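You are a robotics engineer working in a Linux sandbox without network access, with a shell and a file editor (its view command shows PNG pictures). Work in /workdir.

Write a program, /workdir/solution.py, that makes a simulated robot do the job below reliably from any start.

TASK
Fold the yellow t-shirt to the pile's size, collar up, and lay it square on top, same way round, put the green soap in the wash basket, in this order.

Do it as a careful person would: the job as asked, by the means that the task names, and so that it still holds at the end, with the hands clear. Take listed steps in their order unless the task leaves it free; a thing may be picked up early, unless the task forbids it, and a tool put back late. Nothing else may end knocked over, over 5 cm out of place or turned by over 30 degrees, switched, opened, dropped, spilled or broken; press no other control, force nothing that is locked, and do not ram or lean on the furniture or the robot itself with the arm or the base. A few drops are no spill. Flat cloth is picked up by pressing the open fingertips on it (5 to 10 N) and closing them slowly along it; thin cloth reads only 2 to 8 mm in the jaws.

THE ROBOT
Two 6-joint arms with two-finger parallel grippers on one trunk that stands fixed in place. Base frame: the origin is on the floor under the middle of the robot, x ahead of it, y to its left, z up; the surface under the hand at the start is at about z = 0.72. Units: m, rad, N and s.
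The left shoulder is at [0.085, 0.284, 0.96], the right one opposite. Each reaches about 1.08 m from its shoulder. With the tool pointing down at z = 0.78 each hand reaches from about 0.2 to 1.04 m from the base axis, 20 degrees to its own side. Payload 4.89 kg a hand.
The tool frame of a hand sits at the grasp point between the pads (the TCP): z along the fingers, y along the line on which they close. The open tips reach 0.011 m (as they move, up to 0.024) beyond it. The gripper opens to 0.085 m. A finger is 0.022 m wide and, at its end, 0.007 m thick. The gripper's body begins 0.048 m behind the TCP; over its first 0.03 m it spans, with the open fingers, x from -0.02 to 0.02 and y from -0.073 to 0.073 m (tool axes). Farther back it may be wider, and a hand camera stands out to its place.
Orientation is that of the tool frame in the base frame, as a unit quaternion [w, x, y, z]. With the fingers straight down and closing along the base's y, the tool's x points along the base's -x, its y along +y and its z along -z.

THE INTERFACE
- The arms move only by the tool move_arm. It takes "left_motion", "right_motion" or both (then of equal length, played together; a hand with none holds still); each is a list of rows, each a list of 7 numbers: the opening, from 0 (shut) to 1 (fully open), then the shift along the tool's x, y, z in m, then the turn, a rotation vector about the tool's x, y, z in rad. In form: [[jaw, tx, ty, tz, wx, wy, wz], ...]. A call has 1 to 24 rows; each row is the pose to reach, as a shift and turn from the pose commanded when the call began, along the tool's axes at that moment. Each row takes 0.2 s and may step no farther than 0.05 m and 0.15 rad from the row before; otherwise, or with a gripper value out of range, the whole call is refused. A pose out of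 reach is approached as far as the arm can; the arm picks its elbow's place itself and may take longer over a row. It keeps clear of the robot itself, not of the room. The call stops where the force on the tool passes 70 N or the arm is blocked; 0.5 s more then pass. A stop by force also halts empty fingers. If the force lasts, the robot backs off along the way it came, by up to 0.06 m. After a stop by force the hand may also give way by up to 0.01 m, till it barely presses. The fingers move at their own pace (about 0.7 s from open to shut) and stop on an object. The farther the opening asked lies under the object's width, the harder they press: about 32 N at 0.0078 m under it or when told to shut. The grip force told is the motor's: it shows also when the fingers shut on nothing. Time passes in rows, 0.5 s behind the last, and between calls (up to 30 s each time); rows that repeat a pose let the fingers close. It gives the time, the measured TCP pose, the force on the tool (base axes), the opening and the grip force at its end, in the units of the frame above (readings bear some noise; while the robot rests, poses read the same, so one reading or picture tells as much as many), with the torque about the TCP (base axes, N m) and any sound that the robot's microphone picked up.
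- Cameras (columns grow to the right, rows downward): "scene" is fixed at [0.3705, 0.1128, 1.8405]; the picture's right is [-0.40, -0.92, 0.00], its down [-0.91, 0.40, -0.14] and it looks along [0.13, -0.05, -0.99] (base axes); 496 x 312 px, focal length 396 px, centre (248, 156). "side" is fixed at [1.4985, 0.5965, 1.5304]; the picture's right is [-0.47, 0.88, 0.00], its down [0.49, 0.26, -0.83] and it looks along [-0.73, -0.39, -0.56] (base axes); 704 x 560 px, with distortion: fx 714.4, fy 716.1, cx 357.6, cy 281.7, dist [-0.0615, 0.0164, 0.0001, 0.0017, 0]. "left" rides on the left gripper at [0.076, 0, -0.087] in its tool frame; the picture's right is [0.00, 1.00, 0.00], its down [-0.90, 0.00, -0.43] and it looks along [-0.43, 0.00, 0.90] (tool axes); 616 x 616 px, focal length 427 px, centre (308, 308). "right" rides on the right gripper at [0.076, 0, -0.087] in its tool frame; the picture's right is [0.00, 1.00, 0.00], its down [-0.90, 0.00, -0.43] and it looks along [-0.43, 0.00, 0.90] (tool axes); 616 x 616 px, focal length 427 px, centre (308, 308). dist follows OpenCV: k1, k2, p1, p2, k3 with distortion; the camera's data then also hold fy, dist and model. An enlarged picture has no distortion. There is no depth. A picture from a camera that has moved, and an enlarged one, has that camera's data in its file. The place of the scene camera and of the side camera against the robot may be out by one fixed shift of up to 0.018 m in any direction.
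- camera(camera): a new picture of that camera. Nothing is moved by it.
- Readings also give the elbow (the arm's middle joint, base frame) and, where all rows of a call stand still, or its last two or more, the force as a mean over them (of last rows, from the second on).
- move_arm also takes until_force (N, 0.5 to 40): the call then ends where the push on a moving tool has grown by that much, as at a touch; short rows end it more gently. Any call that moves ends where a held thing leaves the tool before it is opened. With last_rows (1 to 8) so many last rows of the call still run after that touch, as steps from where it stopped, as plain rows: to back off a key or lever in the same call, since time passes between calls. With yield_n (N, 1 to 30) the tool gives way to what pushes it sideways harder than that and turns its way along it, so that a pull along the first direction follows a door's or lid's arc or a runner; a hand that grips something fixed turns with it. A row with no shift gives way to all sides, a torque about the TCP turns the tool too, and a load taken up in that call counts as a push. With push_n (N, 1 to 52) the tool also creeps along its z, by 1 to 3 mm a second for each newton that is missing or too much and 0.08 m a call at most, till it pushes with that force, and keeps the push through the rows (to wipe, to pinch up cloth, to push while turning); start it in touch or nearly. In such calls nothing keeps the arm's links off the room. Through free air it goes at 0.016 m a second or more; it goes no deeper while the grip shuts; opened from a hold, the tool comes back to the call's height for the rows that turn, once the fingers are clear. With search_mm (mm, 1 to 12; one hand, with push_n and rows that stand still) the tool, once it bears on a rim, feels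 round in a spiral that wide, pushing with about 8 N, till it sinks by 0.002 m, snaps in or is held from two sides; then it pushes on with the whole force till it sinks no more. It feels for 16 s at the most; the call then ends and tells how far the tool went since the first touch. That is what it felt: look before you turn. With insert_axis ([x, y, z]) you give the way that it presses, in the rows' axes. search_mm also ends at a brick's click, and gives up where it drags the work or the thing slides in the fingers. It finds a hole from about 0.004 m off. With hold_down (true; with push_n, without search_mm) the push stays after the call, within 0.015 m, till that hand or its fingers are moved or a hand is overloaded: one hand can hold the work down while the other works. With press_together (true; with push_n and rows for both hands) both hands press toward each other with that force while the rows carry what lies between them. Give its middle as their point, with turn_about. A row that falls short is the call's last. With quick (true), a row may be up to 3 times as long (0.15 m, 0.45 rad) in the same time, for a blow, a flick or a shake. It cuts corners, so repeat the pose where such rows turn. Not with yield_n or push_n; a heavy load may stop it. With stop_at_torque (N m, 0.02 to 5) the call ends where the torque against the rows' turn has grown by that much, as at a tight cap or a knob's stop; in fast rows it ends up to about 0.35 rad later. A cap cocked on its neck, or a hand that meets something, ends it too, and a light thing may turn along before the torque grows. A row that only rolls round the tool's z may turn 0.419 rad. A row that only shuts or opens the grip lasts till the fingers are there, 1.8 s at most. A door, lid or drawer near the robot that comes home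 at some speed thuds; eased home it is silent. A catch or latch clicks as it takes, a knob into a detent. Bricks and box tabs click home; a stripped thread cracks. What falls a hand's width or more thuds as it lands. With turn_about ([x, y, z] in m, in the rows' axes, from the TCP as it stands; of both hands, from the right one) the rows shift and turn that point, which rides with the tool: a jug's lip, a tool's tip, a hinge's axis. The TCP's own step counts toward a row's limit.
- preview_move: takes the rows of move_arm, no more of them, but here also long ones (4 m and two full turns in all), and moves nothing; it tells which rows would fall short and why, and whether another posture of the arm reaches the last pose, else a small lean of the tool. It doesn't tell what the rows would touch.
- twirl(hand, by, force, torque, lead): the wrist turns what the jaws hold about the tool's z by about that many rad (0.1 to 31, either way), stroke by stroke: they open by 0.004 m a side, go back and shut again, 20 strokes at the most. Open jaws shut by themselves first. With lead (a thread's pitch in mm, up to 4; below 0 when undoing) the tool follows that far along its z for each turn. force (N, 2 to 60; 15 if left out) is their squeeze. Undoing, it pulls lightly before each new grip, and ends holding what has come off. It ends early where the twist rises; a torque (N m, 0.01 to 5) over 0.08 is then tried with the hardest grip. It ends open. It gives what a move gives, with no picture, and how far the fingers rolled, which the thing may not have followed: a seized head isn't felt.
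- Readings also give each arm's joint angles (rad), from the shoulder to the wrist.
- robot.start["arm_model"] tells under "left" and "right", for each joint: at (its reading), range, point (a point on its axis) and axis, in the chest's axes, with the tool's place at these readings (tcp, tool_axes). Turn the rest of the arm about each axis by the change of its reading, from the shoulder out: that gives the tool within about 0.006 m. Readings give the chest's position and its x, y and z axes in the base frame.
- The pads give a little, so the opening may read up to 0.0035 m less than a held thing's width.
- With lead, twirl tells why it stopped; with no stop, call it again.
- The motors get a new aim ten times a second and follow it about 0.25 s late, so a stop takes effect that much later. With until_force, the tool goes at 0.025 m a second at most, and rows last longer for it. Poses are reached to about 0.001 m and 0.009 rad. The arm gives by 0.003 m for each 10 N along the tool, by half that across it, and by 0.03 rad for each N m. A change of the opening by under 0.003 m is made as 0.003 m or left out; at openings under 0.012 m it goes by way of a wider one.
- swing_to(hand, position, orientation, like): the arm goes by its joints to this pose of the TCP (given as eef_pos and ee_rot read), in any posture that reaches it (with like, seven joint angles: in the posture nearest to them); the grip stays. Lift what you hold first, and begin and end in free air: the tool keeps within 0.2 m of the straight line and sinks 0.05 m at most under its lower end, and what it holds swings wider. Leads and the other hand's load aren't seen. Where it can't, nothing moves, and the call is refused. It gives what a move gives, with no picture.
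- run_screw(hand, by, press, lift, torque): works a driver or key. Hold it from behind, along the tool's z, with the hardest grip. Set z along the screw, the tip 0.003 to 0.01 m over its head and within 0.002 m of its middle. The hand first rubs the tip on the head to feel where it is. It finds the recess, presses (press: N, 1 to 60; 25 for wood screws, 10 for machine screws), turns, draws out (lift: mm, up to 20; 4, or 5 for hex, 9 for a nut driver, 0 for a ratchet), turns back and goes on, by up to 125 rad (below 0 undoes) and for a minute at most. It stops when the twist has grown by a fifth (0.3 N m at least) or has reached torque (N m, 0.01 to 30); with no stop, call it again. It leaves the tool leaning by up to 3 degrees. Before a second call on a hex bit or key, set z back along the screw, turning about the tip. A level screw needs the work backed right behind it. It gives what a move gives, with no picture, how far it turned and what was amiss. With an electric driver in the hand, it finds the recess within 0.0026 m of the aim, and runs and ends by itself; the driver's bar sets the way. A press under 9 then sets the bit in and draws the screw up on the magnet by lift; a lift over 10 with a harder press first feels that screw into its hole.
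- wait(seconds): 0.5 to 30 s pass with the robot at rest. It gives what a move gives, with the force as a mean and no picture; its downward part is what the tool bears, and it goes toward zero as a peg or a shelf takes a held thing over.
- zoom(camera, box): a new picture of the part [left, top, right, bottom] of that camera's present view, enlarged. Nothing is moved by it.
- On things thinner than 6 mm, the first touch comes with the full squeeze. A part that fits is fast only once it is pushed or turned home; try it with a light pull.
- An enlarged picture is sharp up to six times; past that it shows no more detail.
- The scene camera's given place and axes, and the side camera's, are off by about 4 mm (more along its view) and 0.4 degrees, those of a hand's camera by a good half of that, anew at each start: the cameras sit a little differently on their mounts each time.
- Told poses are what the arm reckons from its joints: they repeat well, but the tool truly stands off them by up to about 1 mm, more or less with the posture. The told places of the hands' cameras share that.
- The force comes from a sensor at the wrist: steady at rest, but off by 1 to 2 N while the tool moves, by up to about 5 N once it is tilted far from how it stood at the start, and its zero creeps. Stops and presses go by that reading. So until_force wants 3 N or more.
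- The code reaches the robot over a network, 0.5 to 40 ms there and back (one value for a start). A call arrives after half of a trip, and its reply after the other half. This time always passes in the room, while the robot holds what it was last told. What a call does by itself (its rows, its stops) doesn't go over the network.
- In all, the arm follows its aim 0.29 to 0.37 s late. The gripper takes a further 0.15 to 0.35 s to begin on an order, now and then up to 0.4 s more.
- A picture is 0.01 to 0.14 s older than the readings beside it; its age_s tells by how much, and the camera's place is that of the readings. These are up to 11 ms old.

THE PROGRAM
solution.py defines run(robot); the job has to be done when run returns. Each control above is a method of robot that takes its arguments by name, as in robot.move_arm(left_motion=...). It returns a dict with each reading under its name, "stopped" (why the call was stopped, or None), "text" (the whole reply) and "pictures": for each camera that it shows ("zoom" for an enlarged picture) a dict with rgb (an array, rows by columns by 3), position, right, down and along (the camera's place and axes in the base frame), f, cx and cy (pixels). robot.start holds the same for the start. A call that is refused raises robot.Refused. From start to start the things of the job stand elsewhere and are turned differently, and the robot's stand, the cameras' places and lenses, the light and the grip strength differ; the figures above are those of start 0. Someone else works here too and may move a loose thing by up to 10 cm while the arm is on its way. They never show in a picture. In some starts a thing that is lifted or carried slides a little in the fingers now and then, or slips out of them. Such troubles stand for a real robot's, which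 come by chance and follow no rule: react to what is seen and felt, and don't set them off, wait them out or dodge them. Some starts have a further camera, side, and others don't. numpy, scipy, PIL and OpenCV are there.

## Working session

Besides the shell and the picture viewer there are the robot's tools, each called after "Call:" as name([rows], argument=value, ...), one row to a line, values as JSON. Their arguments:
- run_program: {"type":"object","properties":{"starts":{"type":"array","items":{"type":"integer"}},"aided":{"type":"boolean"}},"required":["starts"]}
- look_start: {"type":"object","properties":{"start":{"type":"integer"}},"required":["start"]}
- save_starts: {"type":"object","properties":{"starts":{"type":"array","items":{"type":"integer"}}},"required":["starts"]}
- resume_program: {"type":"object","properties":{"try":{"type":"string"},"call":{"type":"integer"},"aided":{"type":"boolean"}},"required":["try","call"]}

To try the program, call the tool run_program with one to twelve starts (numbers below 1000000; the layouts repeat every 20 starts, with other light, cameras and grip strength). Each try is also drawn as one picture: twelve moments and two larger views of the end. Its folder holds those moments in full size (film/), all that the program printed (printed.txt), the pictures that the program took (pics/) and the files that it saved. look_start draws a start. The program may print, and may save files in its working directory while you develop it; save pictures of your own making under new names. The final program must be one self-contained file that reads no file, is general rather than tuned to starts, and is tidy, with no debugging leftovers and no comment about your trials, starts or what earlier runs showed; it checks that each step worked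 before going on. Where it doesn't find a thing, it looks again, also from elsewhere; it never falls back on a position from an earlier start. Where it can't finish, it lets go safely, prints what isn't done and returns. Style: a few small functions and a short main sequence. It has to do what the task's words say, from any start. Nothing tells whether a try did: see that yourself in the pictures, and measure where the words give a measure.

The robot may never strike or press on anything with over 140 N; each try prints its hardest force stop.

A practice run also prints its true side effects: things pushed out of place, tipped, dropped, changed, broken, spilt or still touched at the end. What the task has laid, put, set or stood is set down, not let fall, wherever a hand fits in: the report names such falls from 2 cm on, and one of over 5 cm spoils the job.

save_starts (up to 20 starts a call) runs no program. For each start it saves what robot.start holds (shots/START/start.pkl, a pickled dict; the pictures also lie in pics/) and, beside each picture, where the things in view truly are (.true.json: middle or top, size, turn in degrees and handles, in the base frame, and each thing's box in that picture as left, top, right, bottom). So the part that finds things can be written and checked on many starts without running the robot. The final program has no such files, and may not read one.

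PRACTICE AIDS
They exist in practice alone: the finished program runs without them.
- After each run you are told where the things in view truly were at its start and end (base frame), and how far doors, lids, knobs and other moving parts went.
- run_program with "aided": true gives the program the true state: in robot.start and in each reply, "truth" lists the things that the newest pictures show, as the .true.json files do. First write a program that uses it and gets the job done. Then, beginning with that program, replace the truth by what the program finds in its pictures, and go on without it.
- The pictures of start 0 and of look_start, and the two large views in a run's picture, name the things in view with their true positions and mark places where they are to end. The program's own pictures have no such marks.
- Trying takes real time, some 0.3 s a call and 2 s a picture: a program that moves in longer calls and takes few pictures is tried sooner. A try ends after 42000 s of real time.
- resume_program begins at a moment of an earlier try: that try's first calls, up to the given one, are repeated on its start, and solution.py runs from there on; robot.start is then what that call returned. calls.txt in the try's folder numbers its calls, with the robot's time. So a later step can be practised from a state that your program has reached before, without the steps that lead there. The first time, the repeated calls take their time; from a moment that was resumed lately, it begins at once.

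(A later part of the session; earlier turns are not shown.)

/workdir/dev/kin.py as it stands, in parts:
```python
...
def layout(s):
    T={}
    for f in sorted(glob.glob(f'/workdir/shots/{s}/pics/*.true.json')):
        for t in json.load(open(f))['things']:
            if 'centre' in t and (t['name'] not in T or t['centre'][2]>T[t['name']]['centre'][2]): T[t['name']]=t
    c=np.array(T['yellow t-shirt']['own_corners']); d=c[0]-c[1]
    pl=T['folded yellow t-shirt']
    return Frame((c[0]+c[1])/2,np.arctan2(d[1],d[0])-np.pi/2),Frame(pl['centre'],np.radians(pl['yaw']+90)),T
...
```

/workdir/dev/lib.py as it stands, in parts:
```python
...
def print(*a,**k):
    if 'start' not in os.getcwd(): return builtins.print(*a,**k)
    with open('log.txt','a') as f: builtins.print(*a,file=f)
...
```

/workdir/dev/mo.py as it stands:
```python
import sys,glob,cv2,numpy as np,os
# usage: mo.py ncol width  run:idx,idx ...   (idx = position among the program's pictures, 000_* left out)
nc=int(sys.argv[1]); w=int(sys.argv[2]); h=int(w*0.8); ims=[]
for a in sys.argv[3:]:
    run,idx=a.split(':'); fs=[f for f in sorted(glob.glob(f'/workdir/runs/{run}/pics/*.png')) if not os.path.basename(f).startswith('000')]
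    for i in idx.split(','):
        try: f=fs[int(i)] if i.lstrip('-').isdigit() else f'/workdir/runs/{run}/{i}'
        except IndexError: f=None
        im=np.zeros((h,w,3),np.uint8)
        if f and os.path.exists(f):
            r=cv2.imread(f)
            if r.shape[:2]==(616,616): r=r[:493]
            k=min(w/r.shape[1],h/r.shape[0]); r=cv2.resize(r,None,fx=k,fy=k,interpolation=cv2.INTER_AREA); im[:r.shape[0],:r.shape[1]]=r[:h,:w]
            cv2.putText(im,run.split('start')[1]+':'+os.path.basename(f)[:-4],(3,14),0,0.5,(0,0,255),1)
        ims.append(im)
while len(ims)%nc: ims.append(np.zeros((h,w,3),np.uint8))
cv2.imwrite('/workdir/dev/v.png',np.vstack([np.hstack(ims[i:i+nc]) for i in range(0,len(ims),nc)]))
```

View /workdir/dev/v2.png

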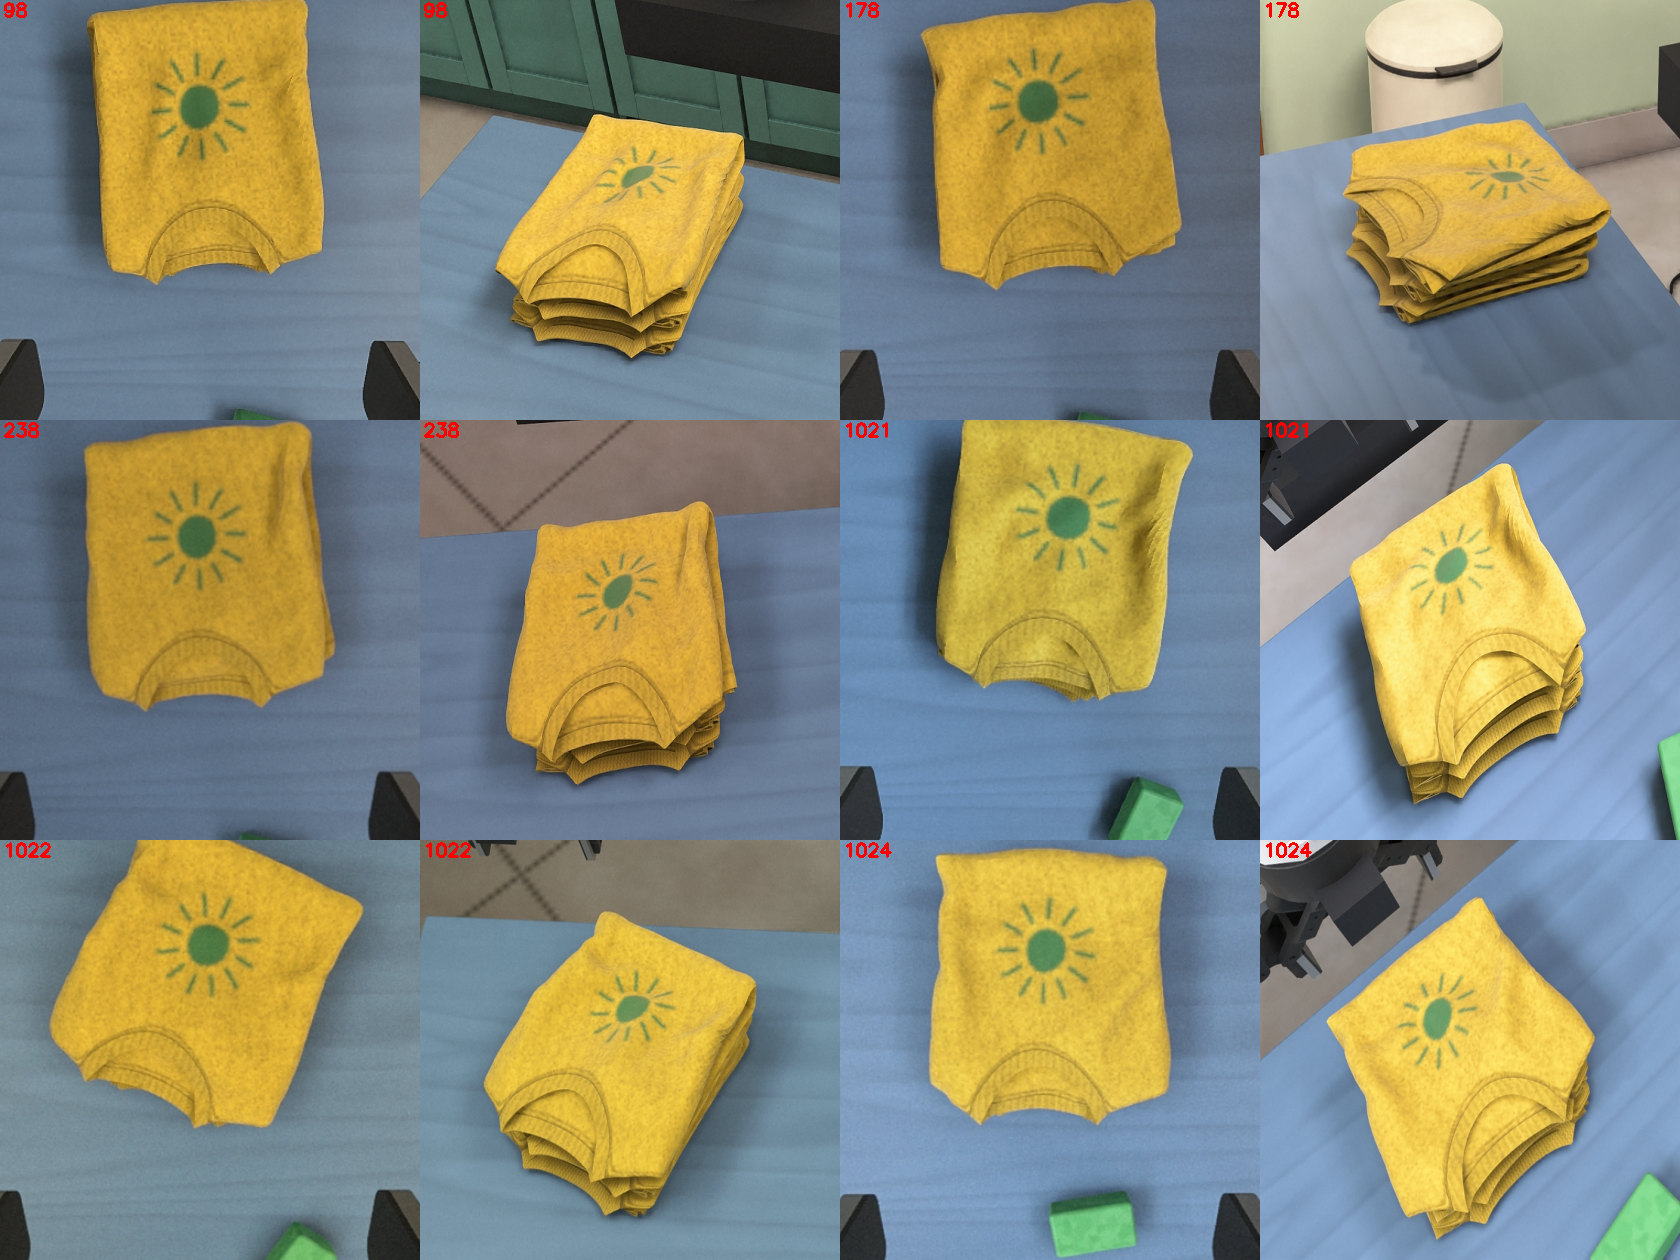

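View /workdir/dev/v.png

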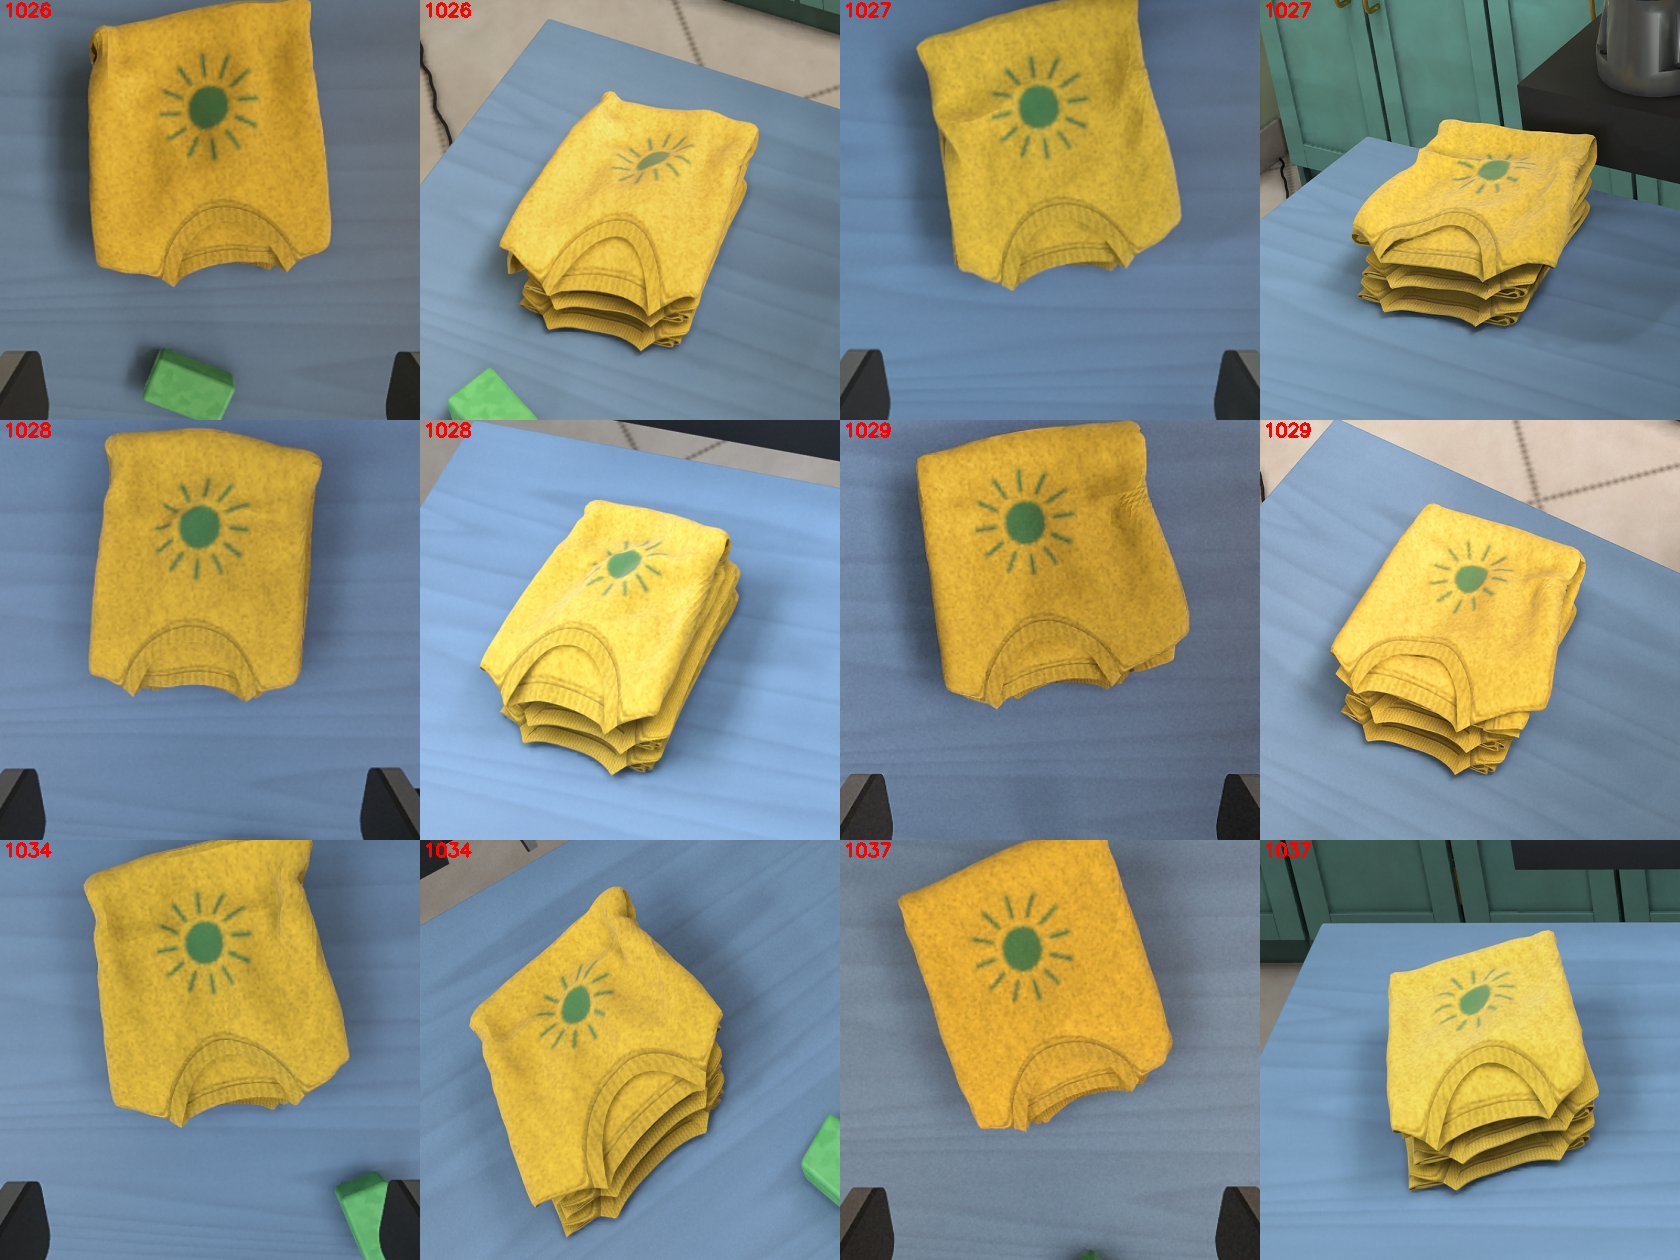

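```bash
cd /workdir; cat runs/008_start1021/pics/021_left.json | head -c 900; echo; for n in 1021 1034; do echo == $n; awk '/## call/{f=1} f' runs/008_start$n/log.txt | cut -c1-230; done
```

```text
== 1021
## call 40
m look<find  t=112.0 w=3667 | l [677, 400, 1099] F=[-1.1, 1.4, 0.1] o=84.8 g=0 | r [499, -450, 1044] F=[-0.7, 0.1, 0.2] o=85.3 g=0 
m look<find  t=112.9 w=3670 | l [644, 376, 1099] F=[-0.4, 1.4, 0.1] o=84.8 g=0 | r [500, -450, 1044] F=[-0.4, -0.3, 0.0] o=85.3 g=0 
m look<find  t=115.3 w=3677 | l [500, 451, 1044] F=[-0.2, 0.1, 0.4] o=84.8 g=0 | r [806, -349, 926] F=[-1.0, 0.2, 0.9] o=85.3 g=0 
m look<find  t=116.4 w=3680 | l [500, 450, 1044] F=[-0.2, 0.2, 0.2] o=84.8 g=0 | r [726, -328, 924] F=[-0.4, 0.5, 0.9] o=85.3 g=0 
m pick_soap<put_soap_in_basket  t=118.3 w=3685 | l [500, 450, 1044] F=[0.3, 0.4, -0.1] o=84.8 g=0 | r [647, -325, 795] F=[0.4, 0.0, 0.6] o=85.3 g=0 
m pick_soap<put_soap_in_basket {'until_force': 6} t=120.9 w=3690 | r [648, -326, 749] F=[-0.2, 0.1, 0.2] o=85.3 g=0 
m grip<pick_soap  t=123.0 w=3695 | r [648, -326, 749] F=[-0.1, 0.1, 0.5] o=50.0 g=36 
m set_down<put_soap_in_basket  t=125.7 w=3703 | r [690, -88, 779] F=[-0.2, -0.1, 0.5] o=0.0 g=30 STOP stopped in row 10 (right hand): the held thing left the tool; the commanded pose is now the measured one
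m grip<set_down  t=127.4 w=3706 | r [689, -90, 779] F=[0.1, -0.1, 0.1] o=85.3 g=0 
m set_down<put_soap_in_basket  t=128.7 w=3708 | r [689, -90, 899] F=[-0.3, 0.2, 0.1] o=85.3 g=0 
m look<find  t=131.2 w=3713 | l [644, 375, 1099] F=[-1.0, 1.3, 0.2] o=84.8 g=0 | r [500, -449, 1045] F=[0.1, 0.0, 0.0] o=85.3 g=0 
m look<find  t=134.2 w=3719 | l [744, -91, 926] F=[-1.1, 1.7, 0.0] o=84.8 g=0 | r [501, -450, 1044] F=[0.1, 0.1, 0.2] o=85.3 g=0 
m pick_soap<put_soap_in_basket  t=136.1 w=3724 | l [690, -108, 795] F=[0.0, 0.6, 0.2] o=84.8 g=0 | r [500, -450, 1044] F=[-0.1, -0.5, -0.2] o=85.3 g=0 
m pick_soap<put_soap_in_basket {'until_force': 6} t=138.6 w=3729 | l [690, -108, 749] F=[-0.2, 0.1, 0.7] o=84.8 g=0 
m grip<pick_soap  t=141.0 w=3734 | l [690, -108, 749] F=[-0.9, -0.4, 0.5] o=50.0 g=36 
m set_down<put_soap_in_basket  t=145.7 w=3746 | l [589, 376, 765] F=[-0.1, 0.5, -1.5] o=50.0 g=36 
m set_down<put_soap_in_basket {'until_force': 4} t=147.4 w=3750 | l [589, 376, 758] F=[-0.3, -0.4, 0.9] o=50.0 g=35 STOP stopped in row 6 (left hand): the force on the tool changed by as much as was asked; the commanded pose now l
m grip<set_down  t=148.9 w=3753 | l [589, 376, 758] F=[-0.7, -0.2, 0.6] o=85.3 g=0 
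m set_down<put_soap_in_basket  t=150.2 w=3756 | l [589, 376, 878] F=[-0.5, -0.2, -0.3] o=85.3 g=0 
m look<find  t=151.9 w=3758 | l [646, 376, 1099] F=[-0.4, 1.7, -0.5] o=85.3 g=0 | r [500, -450, 1044] F=[0.0, 0.2, -0.2] o=85.3 g=0 
m look<find  t=153.4 w=3762 | l [646, 374, 925] F=[-0.2, 1.5, 0.0] o=85.3 g=0 | r [500, -450, 1045] F=[-0.8, 0.1, 0.1] o=85.3 g=0 
m   t=155.1 w=3766 | l [500, 451, 1043] F=[-0.1, 0.2, 0.1] o=85.3 g=0 | r [500, -450, 1043] F=[-0.3, 0.4, 0.1] o=85.3 g=0 
== 1034
## call 40
m look<find  t=112.3 w=3662 | l [677, 399, 1098] F=[0.1, -1.3, 0.9] o=85.3 g=0 | r [501, -450, 1043] F=[0.5, -0.1, -0.3] o=85.3 g=0 
m look<find  t=113.4 w=3665 | l [645, 477, 1100] F=[0.4, -1.0, 2.3] o=85.3 g=0 | r [500, -450, 1044] F=[0.1, -0.1, -0.2] o=85.3 g=0 
m look<find  t=116.6 w=3673 | l [500, 450, 1044] F=[0.2, -0.7, 1.6] o=85.3 g=0 | r [806, -352, 926] F=[0.2, 0.7, -0.5] o=85.3 g=0 
m look<find  t=119.0 w=3678 | l [500, 450, 1044] F=[0.1, -0.4, 0.7] o=85.3 g=0 | r [791, -194, 924] F=[0.3, 0.1, 0.2] o=85.3 g=0 
m pick_soap<put_soap_in_basket  t=120.8 w=3683 | l [500, 450, 1044] F=[0.4, -0.6, 0.7] o=85.3 g=0 | r [736, -179, 794] F=[-0.1, 0.3, 0.0] o=85.3 g=0 
m pick_soap<put_soap_in_basket {'until_force': 6} t=123.3 w=3688 | r [736, -180, 749] F=[0.1, 0.2, 0.3] o=85.3 g=0 
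m grip<pick_soap  t=125.6 w=3695 | r [736, -180, 749] F=[0.9, 0.4, -0.1] o=50.0 g=35 
m set_down<put_soap_in_basket  t=127.9 w=3700 | r [717, -28, 780] F=[0.8, 0.5, 3.6] o=0.0 g=28 STOP stopped in row 8 (right hand): the held thing left the tool; the commanded pose is now the measured one
m grip<set_down  t=129.5 w=3703 | r [716, -29, 779] F=[0.3, -0.3, 0.0] o=85.3 g=0 
m set_down<put_soap_in_basket  t=130.7 w=3706 | r [715, -27, 898] F=[0.4, 0.0, -0.7] o=85.3 g=0 
m look<find  t=133.8 w=3711 | l [645, 478, 1099] F=[-0.3, -1.0, 1.7] o=85.3 g=0 | r [501, -450, 1045] F=[0.1, 0.3, 0.1] o=85.3 g=0 
m look<find  t=136.9 w=3718 | l [771, -28, 924] F=[-0.8, -1.3, 1.1] o=85.3 g=0 | r [500, -450, 1044] F=[0.3, 0.3, -0.5] o=85.3 g=0 
m pick_soap<put_soap_in_basket  t=138.8 w=3722 | l [723, -63, 794] F=[0.6, -1.0, 2.1] o=85.3 g=0 | r [500, -450, 1044] F=[0.2, -0.3, 0.3] o=85.3 g=0 
m pick_soap<put_soap_in_basket {'until_force': 6} t=141.2 w=3728 | l [723, -63, 749] F=[0.3, -0.7, 2.0] o=85.3 g=0 
m grip<pick_soap  t=143.5 w=3733 | l [723, -63, 749] F=[0.0, -0.6, 1.5] o=50.0 g=34 
m set_down<put_soap_in_basket  t=148.5 w=3745 | l [590, 477, 764] F=[0.5, 0.1, -0.3] o=50.0 g=34 
m set_down<put_soap_in_basket {'until_force': 4} t=150.5 w=3750 | l [590, 477, 755] F=[0.6, -0.1, 0.6] o=50.0 g=34 STOP stopped in row 7 (left hand): the force on the tool changed by as much as was asked; the commanded pose now li
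m grip<set_down  t=151.9 w=3753 | l [590, 477, 754] F=[0.1, -0.2, 1.2] o=85.3 g=0 
m set_down<put_soap_in_basket  t=153.2 w=3755 | l [590, 477, 875] F=[0.0, -0.2, 0.7] o=85.3 g=0 
m look<find  t=155.1 w=3758 | l [645, 477, 1099] F=[-0.5, -0.6, 1.2] o=85.3 g=0 | r [500, -450, 1044] F=[0.1, -0.3, -0.3] o=85.3 g=0 
m look<find  t=156.5 w=3762 | l [646, 477, 924] F=[-0.1, -0.7, 1.9] o=85.3 g=0 | r [499, -450, 1044] F=[0.1, 0.1, -0.2] o=85.3 g=0 
m   t=158.2 w=3766 | l [500, 450, 1044] F=[0.4, -0.9, 0.4] o=85.3 g=0 | r [500, -450, 1043] F=[-0.2, 0.0, -0.1] o=85.3 g=0 cat: runs/008_start1021/pics/021_left.json: No such file or directory
```

```bash
cd /workdir; for d in runs/008_start*; do echo $d $(awk '/## call/{f=1} f' $d/log.txt | grep -c 'm pick_soap') $(awk '/## call/{f=1} f' $d/log.txt | grep -c 'grip<pick_soap') $(grep -c 'look<find' $d/log.txt) $(tail -1 $d/log.txt | cut -c1-40); done; grep -h 'fold1\|follow' runs/008_start1028/log.txt runs/008_start1037/log.txt runs/008_start98/log.txt | cut -c1-260; cat runs/008_start1021/printed.txt
```

```text
runs/008_start1021 4 2 16 m t=155.1 w=3766 | l [500, 451, 1043]
runs/008_start1022 4 2 13 m t=152.9 w=3479 | l [499, 450, 1042]
runs/008_start1024 4 2 16 m t=154.5 w=3531 | l [500, 449, 1043]
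runs/008_start1026 6 2 20 m t=183.7 w=3757 | l [499, 448, 1044]
runs/008_start1027 4 2 16 m t=158.0 w=3768 | l [500, 451, 1044]
runs/008_start1028 4 2 16 m t=154.4 w=3469 | l [499, 450, 1044]
runs/008_start1029 4 2 17 m t=166.3 w=3779 | l [500, 450, 1043]
runs/008_start1034 4 2 16 m t=158.2 w=3766 | l [500, 450, 1044]
runs/008_start1037 4 2 17 m t=153.1 w=3477 | l [499, 450, 1043]
runs/008_start178 4 2 13 m t=162.5 w=3791 | l [499, 449, 1043]
runs/008_start238 4 2 13 m t=160.1 w=3763 | l [500, 451, 1044]
runs/008_start98 4 2 13 m t=158.1 w=3769 | l [499, 450, 1044]
## follow du,dv [2, 30] dyaw 0.5 fit 1.00 [[-164, 108], [-164, 93], [-164, 92], [-239, 90], [-192, 95]]
## fold1 outline [[23, 108, 2], [3, -169, 3], [349, -255, 2], [428, 79, 11]] own [[17, 97, 2], [3, -169, 3], [349, -255, 2], [347, -57, 1]] neck [[434, -1, 2]] top 0.743 0.8
## follow du,dv [1, 35] dyaw 0.5 fit 1.00 [[-165, 108], [-165, 90], [-166, 88], [-239, 87], [-195, 91]]
## fold1 outline [[25, 108, 6], [3, -166, 2], [349, -252, 3], [422, 90, 7]] own [[19, 90, 2], [3, -166, 2], [349, -252, 3], [347, -63, 1]] neck [[434, 1, 2]] top 0.743 0.79
## follow du,dv [0, 34] dyaw 0.1 fit 1.00 [[-164, 93], [-165, 93], [-165, 91], [-240, 88], [-193, 91]]
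## fold1 outline [[424, 86, 8], [7, 88, 7], [2, -167, 2], [349, -252, 2]] own [[2, 31, 2], [2, -167, 2], [349, -252, 2], [344, -59, 1]] neck [[435, -1, 2]] top 0.739 0.79
```

```bash
cd /workdir; awk '/## call/{f=1} f' runs/008_start1026/log.txt | cut -c1-200; awk '/## call/{f=1} f' runs/008_start1029/log.txt | cut -c1-170; ls runs/008_start1028/pics | grep png | tr '\n' ' '; ls runs/008_start1037/pics | grep png | tr '\n' ' '
```

```text
## call 41
m look<find  t=119.3 w=3613 | l [676, 400, 1099] F=[-0.4, -0.2, -0.7] o=85.3 g=0 | r [500, -449, 1044] F=[-0.4, -1.2, 0.6] o=85.3 g=0 
m look<find  t=121.6 w=3618 | l [743, 329, 1099] F=[0.0, 0.0, -0.4] o=85.3 g=0 | r [500, -449, 1044] F=[-0.1, -0.3, 0.3] o=85.3 g=0 
m look<find  t=124.0 w=3624 | l [500, 452, 1043] F=[0.4, -0.8, 0.0] o=85.3 g=0 | r [807, -350, 926] F=[-0.3, -1.2, 0.8] o=85.3 g=0 
m look<find  t=125.5 w=3628 | l [500, 450, 1044] F=[1.0, -0.7, -0.2] o=85.3 g=0 | r [864, -506, 925] F=[0.0, -0.5, -0.1] o=85.3 g=0 
m pick_soap<put_soap_in_basket  t=128.4 w=3634 | l [500, 450, 1044] F=[0.9, -1.1, -0.2] o=85.3 g=0 | r [809, -517, 794] F=[-0.4, -0.4, 0.9] o=85.3 g=0 
m pick_soap<put_soap_in_basket  t=129.8 w=3637 | r [809, -517, 894] F=[-0.7, 0.4, 0.1] o=85.3 g=0 
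m look<find  t=132.3 w=3642 | l [742, 329, 1100] F=[0.3, -1.1, -0.5] o=85.3 g=0 | r [499, -451, 1042] F=[0.5, -0.1, -0.4] o=85.3 g=0 
m look<find  t=135.2 w=3648 | l [500, 449, 1044] F=[0.6, -1.4, 0.5] o=85.3 g=0 | r [865, -515, 925] F=[-0.4, -0.5, 0.3] o=85.3 g=0 
m look<find  t=136.3 w=3651 | l [500, 450, 1044] F=[0.5, -1.2, 0.3] o=85.3 g=0 | r [858, -581, 925] F=[-0.2, -0.3, 0.6] o=85.3 g=0 
m pick_soap<put_soap_in_basket  t=139.2 w=3657 | l [500, 450, 1044] F=[0.1, -0.8, 0.1] o=85.3 g=0 | r [803, -582, 794] F=[-0.1, -0.9, 0.7] o=85.3 g=0 
m pick_soap<put_soap_in_basket {'until_force': 6} t=141.8 w=3663 | r [802, -582, 749] F=[-0.3, -0.9, 0.3] o=85.3 g=0 
m grip<pick_soap  t=144.1 w=3668 | r [802, -582, 749] F=[-0.3, -1.3, 0.4] o=50.0 g=22 
m set_down<put_soap_in_basket  t=148.6 w=3680 | r [699, -54, 765] F=[0.3, -1.0, -1.3] o=50.0 g=22 
m set_down<put_soap_in_basket {'until_force': 4} t=151.5 w=3687 | r [700, -54, 749] F=[-0.9, -0.7, 1.5] o=50.0 g=21 STOP stopped in row 11 (right hand): the force on the tool changed by as much as was
m grip<set_down  t=153.0 w=3690 | r [700, -54, 749] F=[-0.5, -0.6, 0.7] o=85.3 g=0 
m set_down<put_soap_in_basket  t=154.3 w=3692 | r [700, -54, 869] F=[-0.4, -0.9, 0.2] o=85.3 g=0 
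m look<find  t=157.0 w=3697 | l [743, 329, 1099] F=[0.3, -0.5, -0.9] o=85.3 g=0 | r [501, -450, 1044] F=[-0.1, -0.6, 0.1] o=85.3 g=0 
m look<find  t=159.5 w=3703 | l [756, -54, 927] F=[0.4, -0.5, -0.9] o=85.3 g=0 | r [500, -450, 1045] F=[-0.5, -1.1, 0.2] o=85.3 g=0 
m pick_soap<put_soap_in_basket  t=162.4 w=3709 | l [698, -58, 795] F=[0.6, -0.7, 0.1] o=85.3 g=0 | r [500, -450, 1044] F=[-0.5, -0.9, 0.4] o=85.3 g=0 
m pick_soap<put_soap_in_basket {'until_force': 6} t=165.0 w=3715 | l [697, -58, 749] F=[0.7, -0.5, 0.1] o=85.3 g=0 
m grip<pick_soap  t=167.2 w=3720 | l [697, -58, 749] F=[0.0, -0.4, 0.5] o=50.0 g=22 
m set_down<put_soap_in_basket  t=171.4 w=3730 | l [687, 329, 765] F=[0.7, -0.7, -1.7] o=50.0 g=22 
m set_down<put_soap_in_basket {'until_force': 4} t=173.6 w=3736 | l [688, 329, 755] F=[0.7, -1.2, -1.4] o=50.0 g=22 STOP stopped in row 8 (left hand): the force on the tool changed by as much as was a
m grip<set_down  t=175.1 w=3739 | l [688, 329, 755] F=[0.5, -1.2, 0.1] o=85.3 g=0 
m set_down<put_soap_in_basket  t=177.4 w=3742 | l [688, 327, 874] F=[0.7, -1.0, -0.3] o=85.3 g=0 
m look<find  t=179.9 w=3747 | l [743, 329, 1098] F=[1.2, -0.8, -0.5] o=85.3 g=0 | r [500, -450, 1044] F=[-0.3, -1.2, 0.4] o=85.3 g=0 
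m look<find  t=181.4 w=3752 | l [744, 328, 926] F=[0.4, -0.4, -0.2] o=85.3 g=0 | r [500, -450, 1044] F=[-0.3, -1.2, 0.1] o=85.3 g=0 
m   t=183.7 w=3757 | l [499, 448, 1044] F=[0.8, -1.1, -0.3] o=85.3 g=0 | r [500, -450, 1044] F=[0.2, -0.7, -0.2] o=85.3 g=0 
## call 41
m look<find  t=115.5 w=3668 | l [677, 400, 1099] F=[0.0, -0.5, 0.7] o=85.3 g=0 | r [500, -449, 1045] F=[0.0, -0.6, 0.2] o=84.8 g=0 
m look<find  t=116.7 w=3671 | l [745, 434, 1100] F=[-0.6, -0.7, 1.0] o=85.3 g=0 | r [500, -451, 1044] F=[-0.5, -0.7, 0.0] o=84.8 g=0 
m look<find  t=119.9 w=3677 | l [501, 449, 1045] F=[-0.1, -0.7, 0.1] o=85.3 g=0 | r [806, -350, 926] F=[-0.3, -1.1, 0.3] o=84.8 g=0 
  pre right hand would fall short: row 1 (row 1: joint 3 at its end (1 is at the shoulder); short by 0.043 m and 0.0 rad; no clear posture reaches the last pose from here
m look<find  t=121.4 w=3681 | l [500, 450, 1044] F=[0.1, -0.7, 0.4] o=85.3 g=0 | r [891, -317, 926] F=[-0.3, -0.6, 0.6] o=84.8 g=0 
m pick_soap<put_soap_in_basket  t=123.3 w=3686 | l [500, 450, 1044] F=[0.1, -0.1, 0.5] o=85.3 g=0 | r [890, -321, 794] F=[-0.5, -0.2, 0.3] o=84.8 g=0 
m pick_soap<put_soap_in_basket {'until_force': 6} t=126.7 w=3692 | r [890, -319, 748] F=[0.0, -0.1, 0.2] o=84.8 g=0 
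m grip<pick_soap  t=128.8 w=3697 | r [890, -319, 748] F=[0.0, -0.6, 0.2] o=50.0 g=29 
m set_down<put_soap_in_basket  t=132.4 w=3706 | r [701, 44, 765] F=[0.2, -0.4, -1.4] o=50.0 g=30 
m set_down<put_soap_in_basket {'until_force': 4} t=135.4 w=3714 | r [702, 44, 748] F=[-0.2, -0.6, -0.1] o=50.0 g=30 STOP stopped in row 11 (right hand): the force on the 
m grip<set_down  t=136.8 w=3717 | r [702, 44, 748] F=[0.1, -0.5, 0.1] o=85.3 g=0 
m set_down<put_soap_in_basket  t=138.1 w=3719 | r [702, 43, 868] F=[-0.1, -0.5, -0.4] o=85.3 g=0 
m look<find  t=142.1 w=3726 | l [746, 435, 1099] F=[-0.1, -0.7, 1.4] o=85.3 g=0 | r [501, -450, 1043] F=[-0.2, -0.5, -0.4] o=85.3 g=0 
m look<find  t=144.7 w=3731 | l [758, 42, 924] F=[-0.3, -0.1, 0.5] o=85.3 g=0 | r [501, -450, 1044] F=[-0.1, -0.8, 0.0] o=85.3 g=0 
m pick_soap<put_soap_in_basket  t=146.6 w=3736 | l [698, 44, 795] F=[0.2, -0.7, 1.1] o=85.3 g=0 | r [500, -451, 1044] F=[0.0, -0.4, 0.0] o=85.3 g=0 
m pick_soap<put_soap_in_basket {'until_force': 6} t=149.2 w=3741 | l [699, 44, 749] F=[0.3, -0.6, 0.9] o=85.3 g=0 
m grip<pick_soap  t=151.5 w=3746 | l [699, 44, 749] F=[-1.0, -0.4, 1.1] o=50.0 g=29 
m set_down<put_soap_in_basket  t=155.5 w=3757 | l [691, 434, 763] F=[-0.2, -0.6, -0.6] o=50.0 g=29 
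m set_down<put_soap_in_basket {'until_force': 4} t=157.5 w=3762 | l [692, 434, 755] F=[0.4, -0.8, 0.7] o=50.0 g=30 STOP stopped in row 7 (left hand): the force on the too
m grip<set_down  t=159.0 w=3765 | l [692, 434, 755] F=[-0.2, -0.7, 1.1] o=85.3 g=0 
m set_down<put_soap_in_basket  t=160.2 w=3767 | l [691, 434, 875] F=[0.3, -0.3, -0.1] o=85.3 g=0 
m look<find  t=161.9 w=3770 | l [746, 434, 1099] F=[0.3, -0.6, 0.5] o=85.3 g=0 | r [500, -450, 1044] F=[0.6, 0.1, 0.0] o=85.3 g=0 
m look<find  t=163.5 w=3774 | l [748, 434, 926] F=[0.5, -0.6, 1.3] o=85.3 g=0 | r [500, -449, 1044] F=[-0.1, -0.4, 0.0] o=85.3 g=0 
m   t=166.3 w=3779 | l [500, 450, 1043] F=[0.3, -0.6, 0.2] o=85.3 g=0 | r [500, -450, 1044] F=[0.2, -1.1, 0.5] o=85.3 g=0 
000_left.png 000_right.png 000_scene.png 000_side.png 003_right.png 010_right.png 014_left.png 017_left.png 020_left.png 030_zoom.png 033_zoom.png 038_left.png 047_zoom.png 051_zoom.png 056_left.png 059_right.png 060_zoom.png 075_zoom.png 078_zoom.png 080_zoom.png 084_zoom.png 089_right.png 090_zoom.png 093_left.png 096_left.png 100_right.png 102_right.png 113_left.png 117_left.png 120_left.png 131_left.png 134_left.png 000_left.png 000_right.png 000_scene.png 000_side.png 003_right.png 006_right.png 014_right.png 017_left.png 021_left.png 030_zoom.png 034_zoom.png 039_left.png 048_zoom.png 052_zoom.png 057_left.png 060_right.png 061_zoom.png 078_zoom.png 081_zoom.png 083_zoom.png 087_zoom.png 092_right.png 093_zoom.png 096_left.png 099_left.png 103_right.png 106_right.png 108_right.png 119_left.png 123_left.png 126_left.png 136_left.png 140_left.png 
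```

```bash
cd /workdir; python dev/mo.py 4 420 008_start1028:pics/030_zoom.png,pics/033_zoom.png,pics/038_left.png,pics/056_left.png 008_start1037:pics/030_zoom.png,pics/034_zoom.png,pics/039_left.png,pics/057_left.png 008_start1026:pics/031_zoom.png,pics/035_zoom.png,pics/040_left.png,pics/058_left.png; ls shots | tr '\n' ' '; sed -n 1,200p dev/fake2.py | head -80
```

```text
0 1 10 11 12 13 14 15 16 17 18 19 2 3 4 5 6 7 8 9 """kinematic stand-in with flat-colour pictures"""
import sys,os; sys.path.insert(0,'/workdir/dev')
import kin,lib,fake,cv2,numpy as np
from scipy.spatial.transform import Rotation as Rot
HALF=[(0,0.1665),(0.265,0.1665),(0.25,0.207),(0.346,0.258),(0.385,0.17),(0.43,0.072),(0.45,0.055),(0.434,0.03)]
class Fake2(fake.Fake):
    def __init__(s,n):
        super().__init__(n); s.F,s.G,s.T=kin.layout(n%20); s.P=np.array(HALF+[(u,-v) for u,v in HALF[::-1]]); s.rel=0; s.held={h:False for h in kin.HANDS}
        s.soap=np.array(s.T['green soap']['centre']); s.minclear=1
    def move_arm(s,**kw):
        if 'until_force' in kw:
            h=[h for h in kin.HANDS if h+'_motion' in kw][0]; p,R=s.pose(h); floor=0.786 if s.rel==0 and np.linalg.norm(p[:2]-s.G.o[:2])<0.1 else (0.75 if s.held[h] else 0)
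            end=(p+R.apply(kw[h+'_motion'][-1][1:4]))
            if end[2]<floor:
                r=super().move_arm(**{h+'_motion':kw[h+'_motion']}); s.st[h+'_eef_pos']=[end[0],end[1],floor]; r=dict(s.st); r['stopped']='force'
                if s.held[h]: s.st[h+'_opening']=r[h+'_opening']=0.05
                return r
        super().move_arm(**kw); was=any(s.held.values())
        for h in kin.HANDS:
            if h+'_motion' in kw:
                now=kw[h+'_motion'][-1][0]==0; p=np.array(s.st[h+'_eef_pos'])
                if now and (s.held[h]=='soap' or np.linalg.norm(p-s.soap)<0.03): now='soap'; s.soap=p*[1,1,0]+[0,0,0.738]; s.st[h+'_opening']=0.05
                if s.held[h]=='soap': was=False
                s.held[h]=now
        if was and not any(s.held.values()):
            s.rel+=1
            if s.rel==1: s.P[:,1]=np.minimum(s.P[:,1],0.088); s.P[:,1]+=0.028
            if s.rel==2: s.P[:,1]=np.maximum(s.P[:,1],-0.06); s.P[:,1]-=0.02
        return dict(s.st)
    def preview_move(s,**kw):
        q=dict(s.q); M={h:kw[h+'_motion'] for h in kin.HANDS if h+'_motion' in kw}
        for i in range(len(next(iter(M.values())))):
            for h,rows in M.items():
                p,R=s.pose(h); q[h],e=kin.ik(h,p+R.apply(rows[i][1:4]),R*Rot.from_rotvec(rows[i][4:]),q[h])
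                if e>0.002: return {'text':'would fall short: reach'}
            if min(kin.clear(q['left'],q['right'])[0],kin.selfclear('right',q['right'])[0])<0.035: return {'text':'would fall short: near'}
        return {'text':'ok'}
    def camera(s,camera):
        p,R=s.pose(camera); pic=dict(position=p+R.apply([0.076,0,-0.087]),right=R.apply([0,1,0]),down=R.apply([-0.9044,0,-0.4267]),along=R.apply([-0.4267,0,0.9044]),f=427.4,cx=308,cy=308)
        im=np.zeros((616,616,3),np.uint8); im[:]=(100,135,185)
        def poly(P,c):
            P=np.array(P)
            if ((P-pic['position'])@pic['along']).min()>0.02: cv2.fillPoly(im,[np.round((lib.project(pic,P)-0.5)*8).astype(np.int32)],c,shift=3)
        rect=lambda F,a,b,z:[F(u*a/2,v*b/2,z) for u,v in((1,1),(1,-1),(-1,-1),(-1,1))]
        if s.rel<3: poly([s.F(u,v,0.003) for u,v in s.P],(215,180,40))
        poly(rect(s.G,0.229,0.189,0.042),(215,180,40)); poly(rect(lib.Frame(s.T['wash basket']['centre'],0),0.28,0.22,0.06),(130,95,60))
        poly(rect(lib.Frame(s.soap,np.radians(s.T['green soap']['yaw'])),0.085,0.05,0.036),(80,170,100))
        pic['rgb']=im; return {**s.st,'pictures':{camera:pic}}
    def zoom(s,camera,box): return {'pictures':{'zoom':None}}
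if __name__=='__main__':
    src=open(os.environ.get('SRC','/workdir/solution.py')).read()
    for n in map(int,sys.argv[1:]):
        g={}; exec(src,g); g['start_no']=lambda:n; R=Fake2(n); print('layout',n); g['run'](R); print('  t=%.0f'%R.st['time_s'],'calls',R.n,'soap',np.round(R.soap,2),flush=True)
```

View /workdir/dev/v.png

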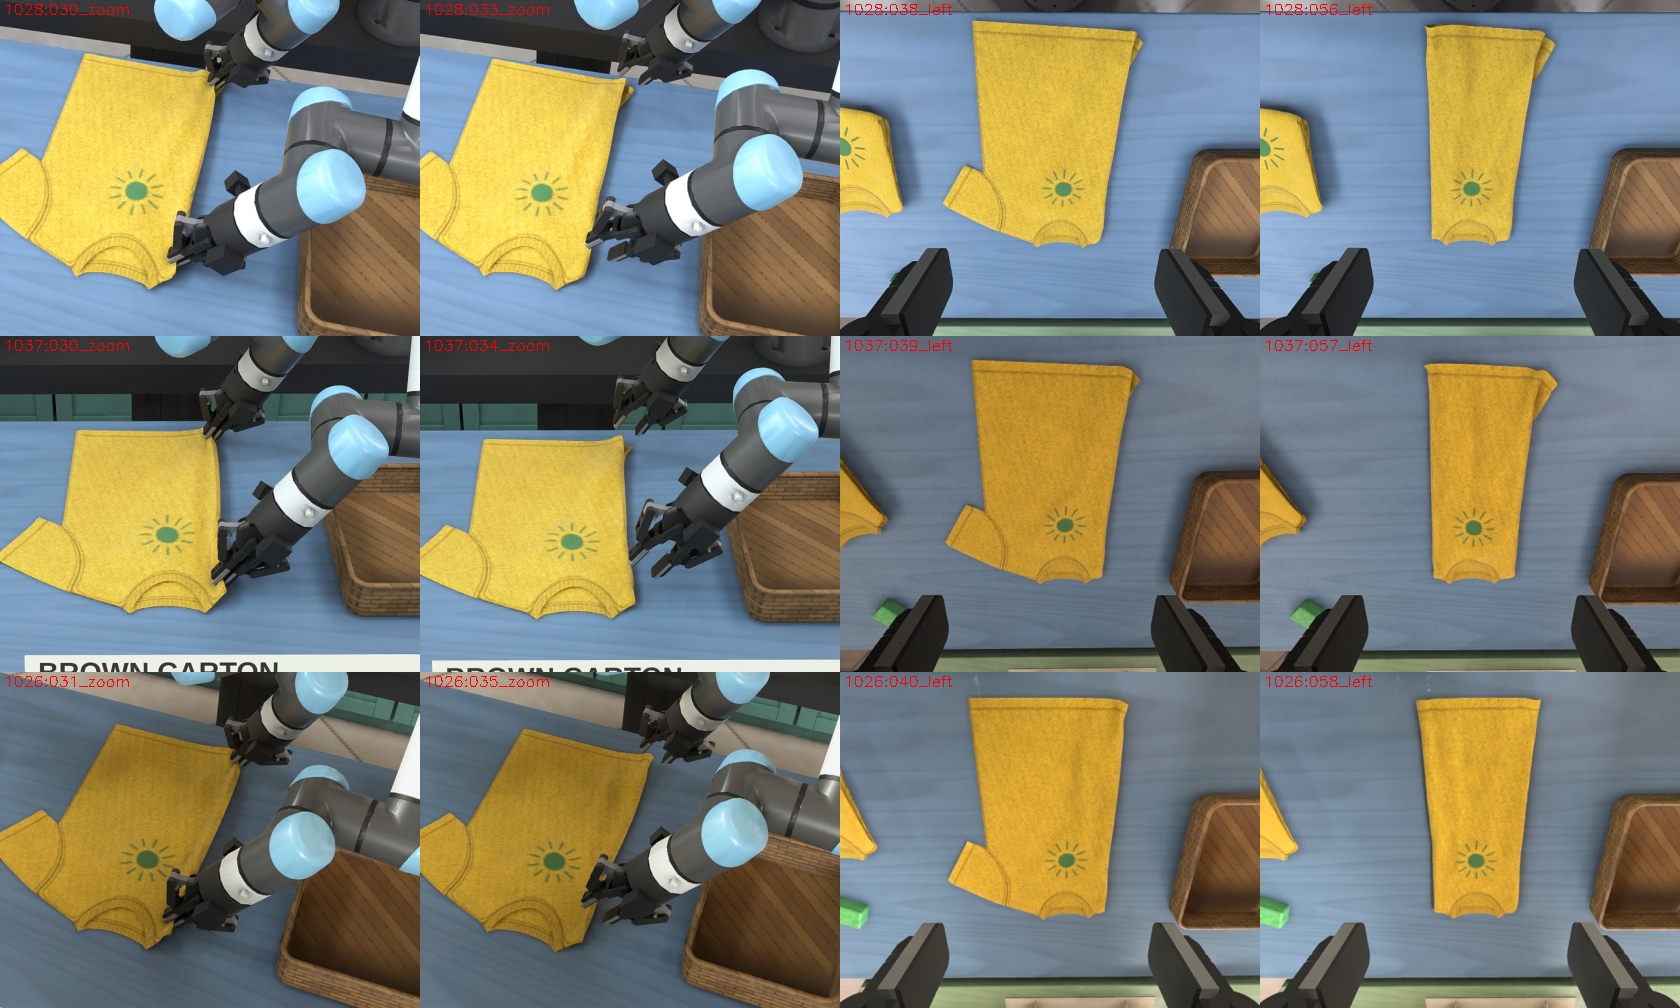

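```bash
cd /workdir; cat > dev/geo.py <<'EOF'
import sys; sys.path.insert(0,'/workdir/dev')
import kin,numpy as np
for n in range(20):
    F,G,T=kin.layout(n); s=np.array(T['green soap']['centre'][:2]); p=T['folded yellow t-shirt']; b=T['wash basket']
    yaw=np.radians(p['yaw']+90); A=np.array([[np.cos(yaw),np.sin(yaw)],[-np.sin(yaw),np.cos(yaw)]]); c=np.array(p['centre'][:2])
    d=lambda q:np.linalg.norm(np.maximum(np.abs(A@(q-c))-[.1145,.0945],0))
    relay=np.array([0.7,F.o[1]])
    print(n,'soap',np.round(s,2),int(T['green soap']['yaw']),'pile',np.round(c,2),round(np.degrees(yaw)),'gap %.3f'%d(s),'path %.3f'%min(d(s+t*(relay-s)) for t in np.linspace(0,1,50)),'basket',np.round(b['centre'][:2],2),b.get('yaw'),b.get('size'),'shirt',np.round(F.o[:2],2), [k for k in T if k not in('green soap','wash basket','folded yellow t-shirt','yellow t-shirt')])
print(T['green soap'])
EOF
python dev/geo.py
```

```text
0 soap [ 0.66 -0.29] -152 pile [ 0.39 -0.33] 15 gap 0.157 path 0.157 basket [0.59 0.43] -90.0 [0.22, 0.28, 0.06] shirt [0.3  0.05] []
1 soap [ 0.65 -0.33] -21 pile [ 0.4  -0.42] -9 gap 0.129 path 0.129 basket [0.59 0.38] -90.0 [0.22, 0.28, 0.06] shirt [ 0.27 -0.02] []
2 soap [ 0.75 -0.36] -34 pile [ 0.46 -0.45] -23 gap 0.147 path 0.147 basket [0.64 0.38] -90.0 [0.22, 0.28, 0.06] shirt [ 0.35 -0.02] []
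3 soap [ 0.74 -0.34] -96 pile [ 0.5  -0.42] -23 gap 0.113 path 0.113 basket [0.64 0.38] -90.0 [0.22, 0.28, 0.06] shirt [ 0.33 -0.01] []
4 soap [ 0.64 -0.36] -80 pile [ 0.41 -0.4 ] -1 gap 0.114 path 0.114 basket [0.59 0.43] -90.0 [0.22, 0.28, 0.06] shirt [0.27 0.04] []
5 soap [ 0.86 -0.45] 48 pile [ 0.51 -0.46] -1 gap 0.230 path 0.181 basket [0.69 0.33] -90.0 [0.22, 0.28, 0.06] shirt [ 0.37 -0.06] []
6 soap [ 0.81 -0.52] -113 pile [ 0.57 -0.5 ] 9 gap 0.114 path 0.103 basket [0.69 0.33] -90.0 [0.22, 0.28, 0.06] shirt [ 0.4  -0.05] []
7 soap [ 0.71 -0.35] 144 pile [ 0.33 -0.49] 10 gap 0.282 path 0.282 basket [0.54 0.33] -90.0 [0.22, 0.28, 0.06] shirt [ 0.22 -0.07] []
8 soap [ 0.75 -0.36] 90 pile [ 0.43 -0.4 ] -5 gap 0.200 path 0.189 basket [0.54 0.38] -90.0 [0.22, 0.28, 0.06] shirt [ 0.2 -0. ] []
9 soap [ 0.89 -0.32] 24 pile [ 0.53 -0.34] 8 gap 0.239 path 0.185 basket [0.69 0.43] -90.0 [0.22, 0.28, 0.06] shirt [0.38 0.04] []
10 soap [ 0.73 -0.39] -100 pile [ 0.49 -0.41] -11 gap 0.116 path 0.103 basket [0.69 0.38] -90.0 [0.22, 0.28, 0.06] shirt [ 0.37 -0.02] []
11 soap [ 0.7  -0.39] -60 pile [ 0.48 -0.45] 8 gap 0.104 path 0.104 basket [0.69 0.38] -90.0 [0.22, 0.28, 0.06] shirt [ 0.34 -0.01] []
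12 soap [ 0.86 -0.27] -164 pile [ 0.5  -0.37] 25 gap 0.250 path 0.242 basket [0.64 0.43] -90.0 [0.22, 0.28, 0.06] shirt [0.32 0.03] []
13 soap [ 0.73 -0.42] 163 pile [ 0.5  -0.44] 1 gap 0.114 path 0.107 basket [0.69 0.33] -90.0 [0.22, 0.28, 0.06] shirt [ 0.37 -0.07] []
14 soap [ 0.74 -0.18] 24 pile [ 0.51 -0.35] 10 gap 0.141 path 0.141 basket [0.59 0.48] -90.0 [0.22, 0.28, 0.06] shirt [0.27 0.08] []
15 soap [ 0.74 -0.35] 94 pile [ 0.46 -0.42] 8 gap 0.171 path 0.171 basket [0.54 0.38] -90.0 [0.22, 0.28, 0.06] shirt [ 0.24 -0.01] []
16 soap [ 0.7  -0.33] -149 pile [ 0.5  -0.42] 3 gap 0.098 path 0.098 basket [0.69 0.38] -90.0 [0.22, 0.28, 0.06] shirt [ 0.38 -0.01] []
17 soap [ 0.8  -0.45] -138 pile [ 0.48 -0.5 ] 22 gap 0.204 path 0.204 basket [0.59 0.33] -90.0 [0.22, 0.28, 0.06] shirt [ 0.27 -0.05] []
18 soap [ 0.75 -0.32] -105 pile [ 0.45 -0.38] 5 gap 0.196 path 0.192 basket [0.64 0.43] -90.0 [0.22, 0.28, 0.06] shirt [0.32 0.03] []
19 soap [ 0.73 -0.4 ] 127 pile [ 0.5  -0.44] -1 gap 0.113 path 0.107 basket [0.69 0.33] -90.0 [0.22, 0.28, 0.06] shirt [ 0.38 -0.07] []
{'name': 'green soap', 'centre': [0.726, -0.402, 0.738], 'size': [0.085, 0.05, 0.036], 'yaw': 127.0, 'tilt': 0, 'foot_top_z': [0.72, 0.756]}
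```

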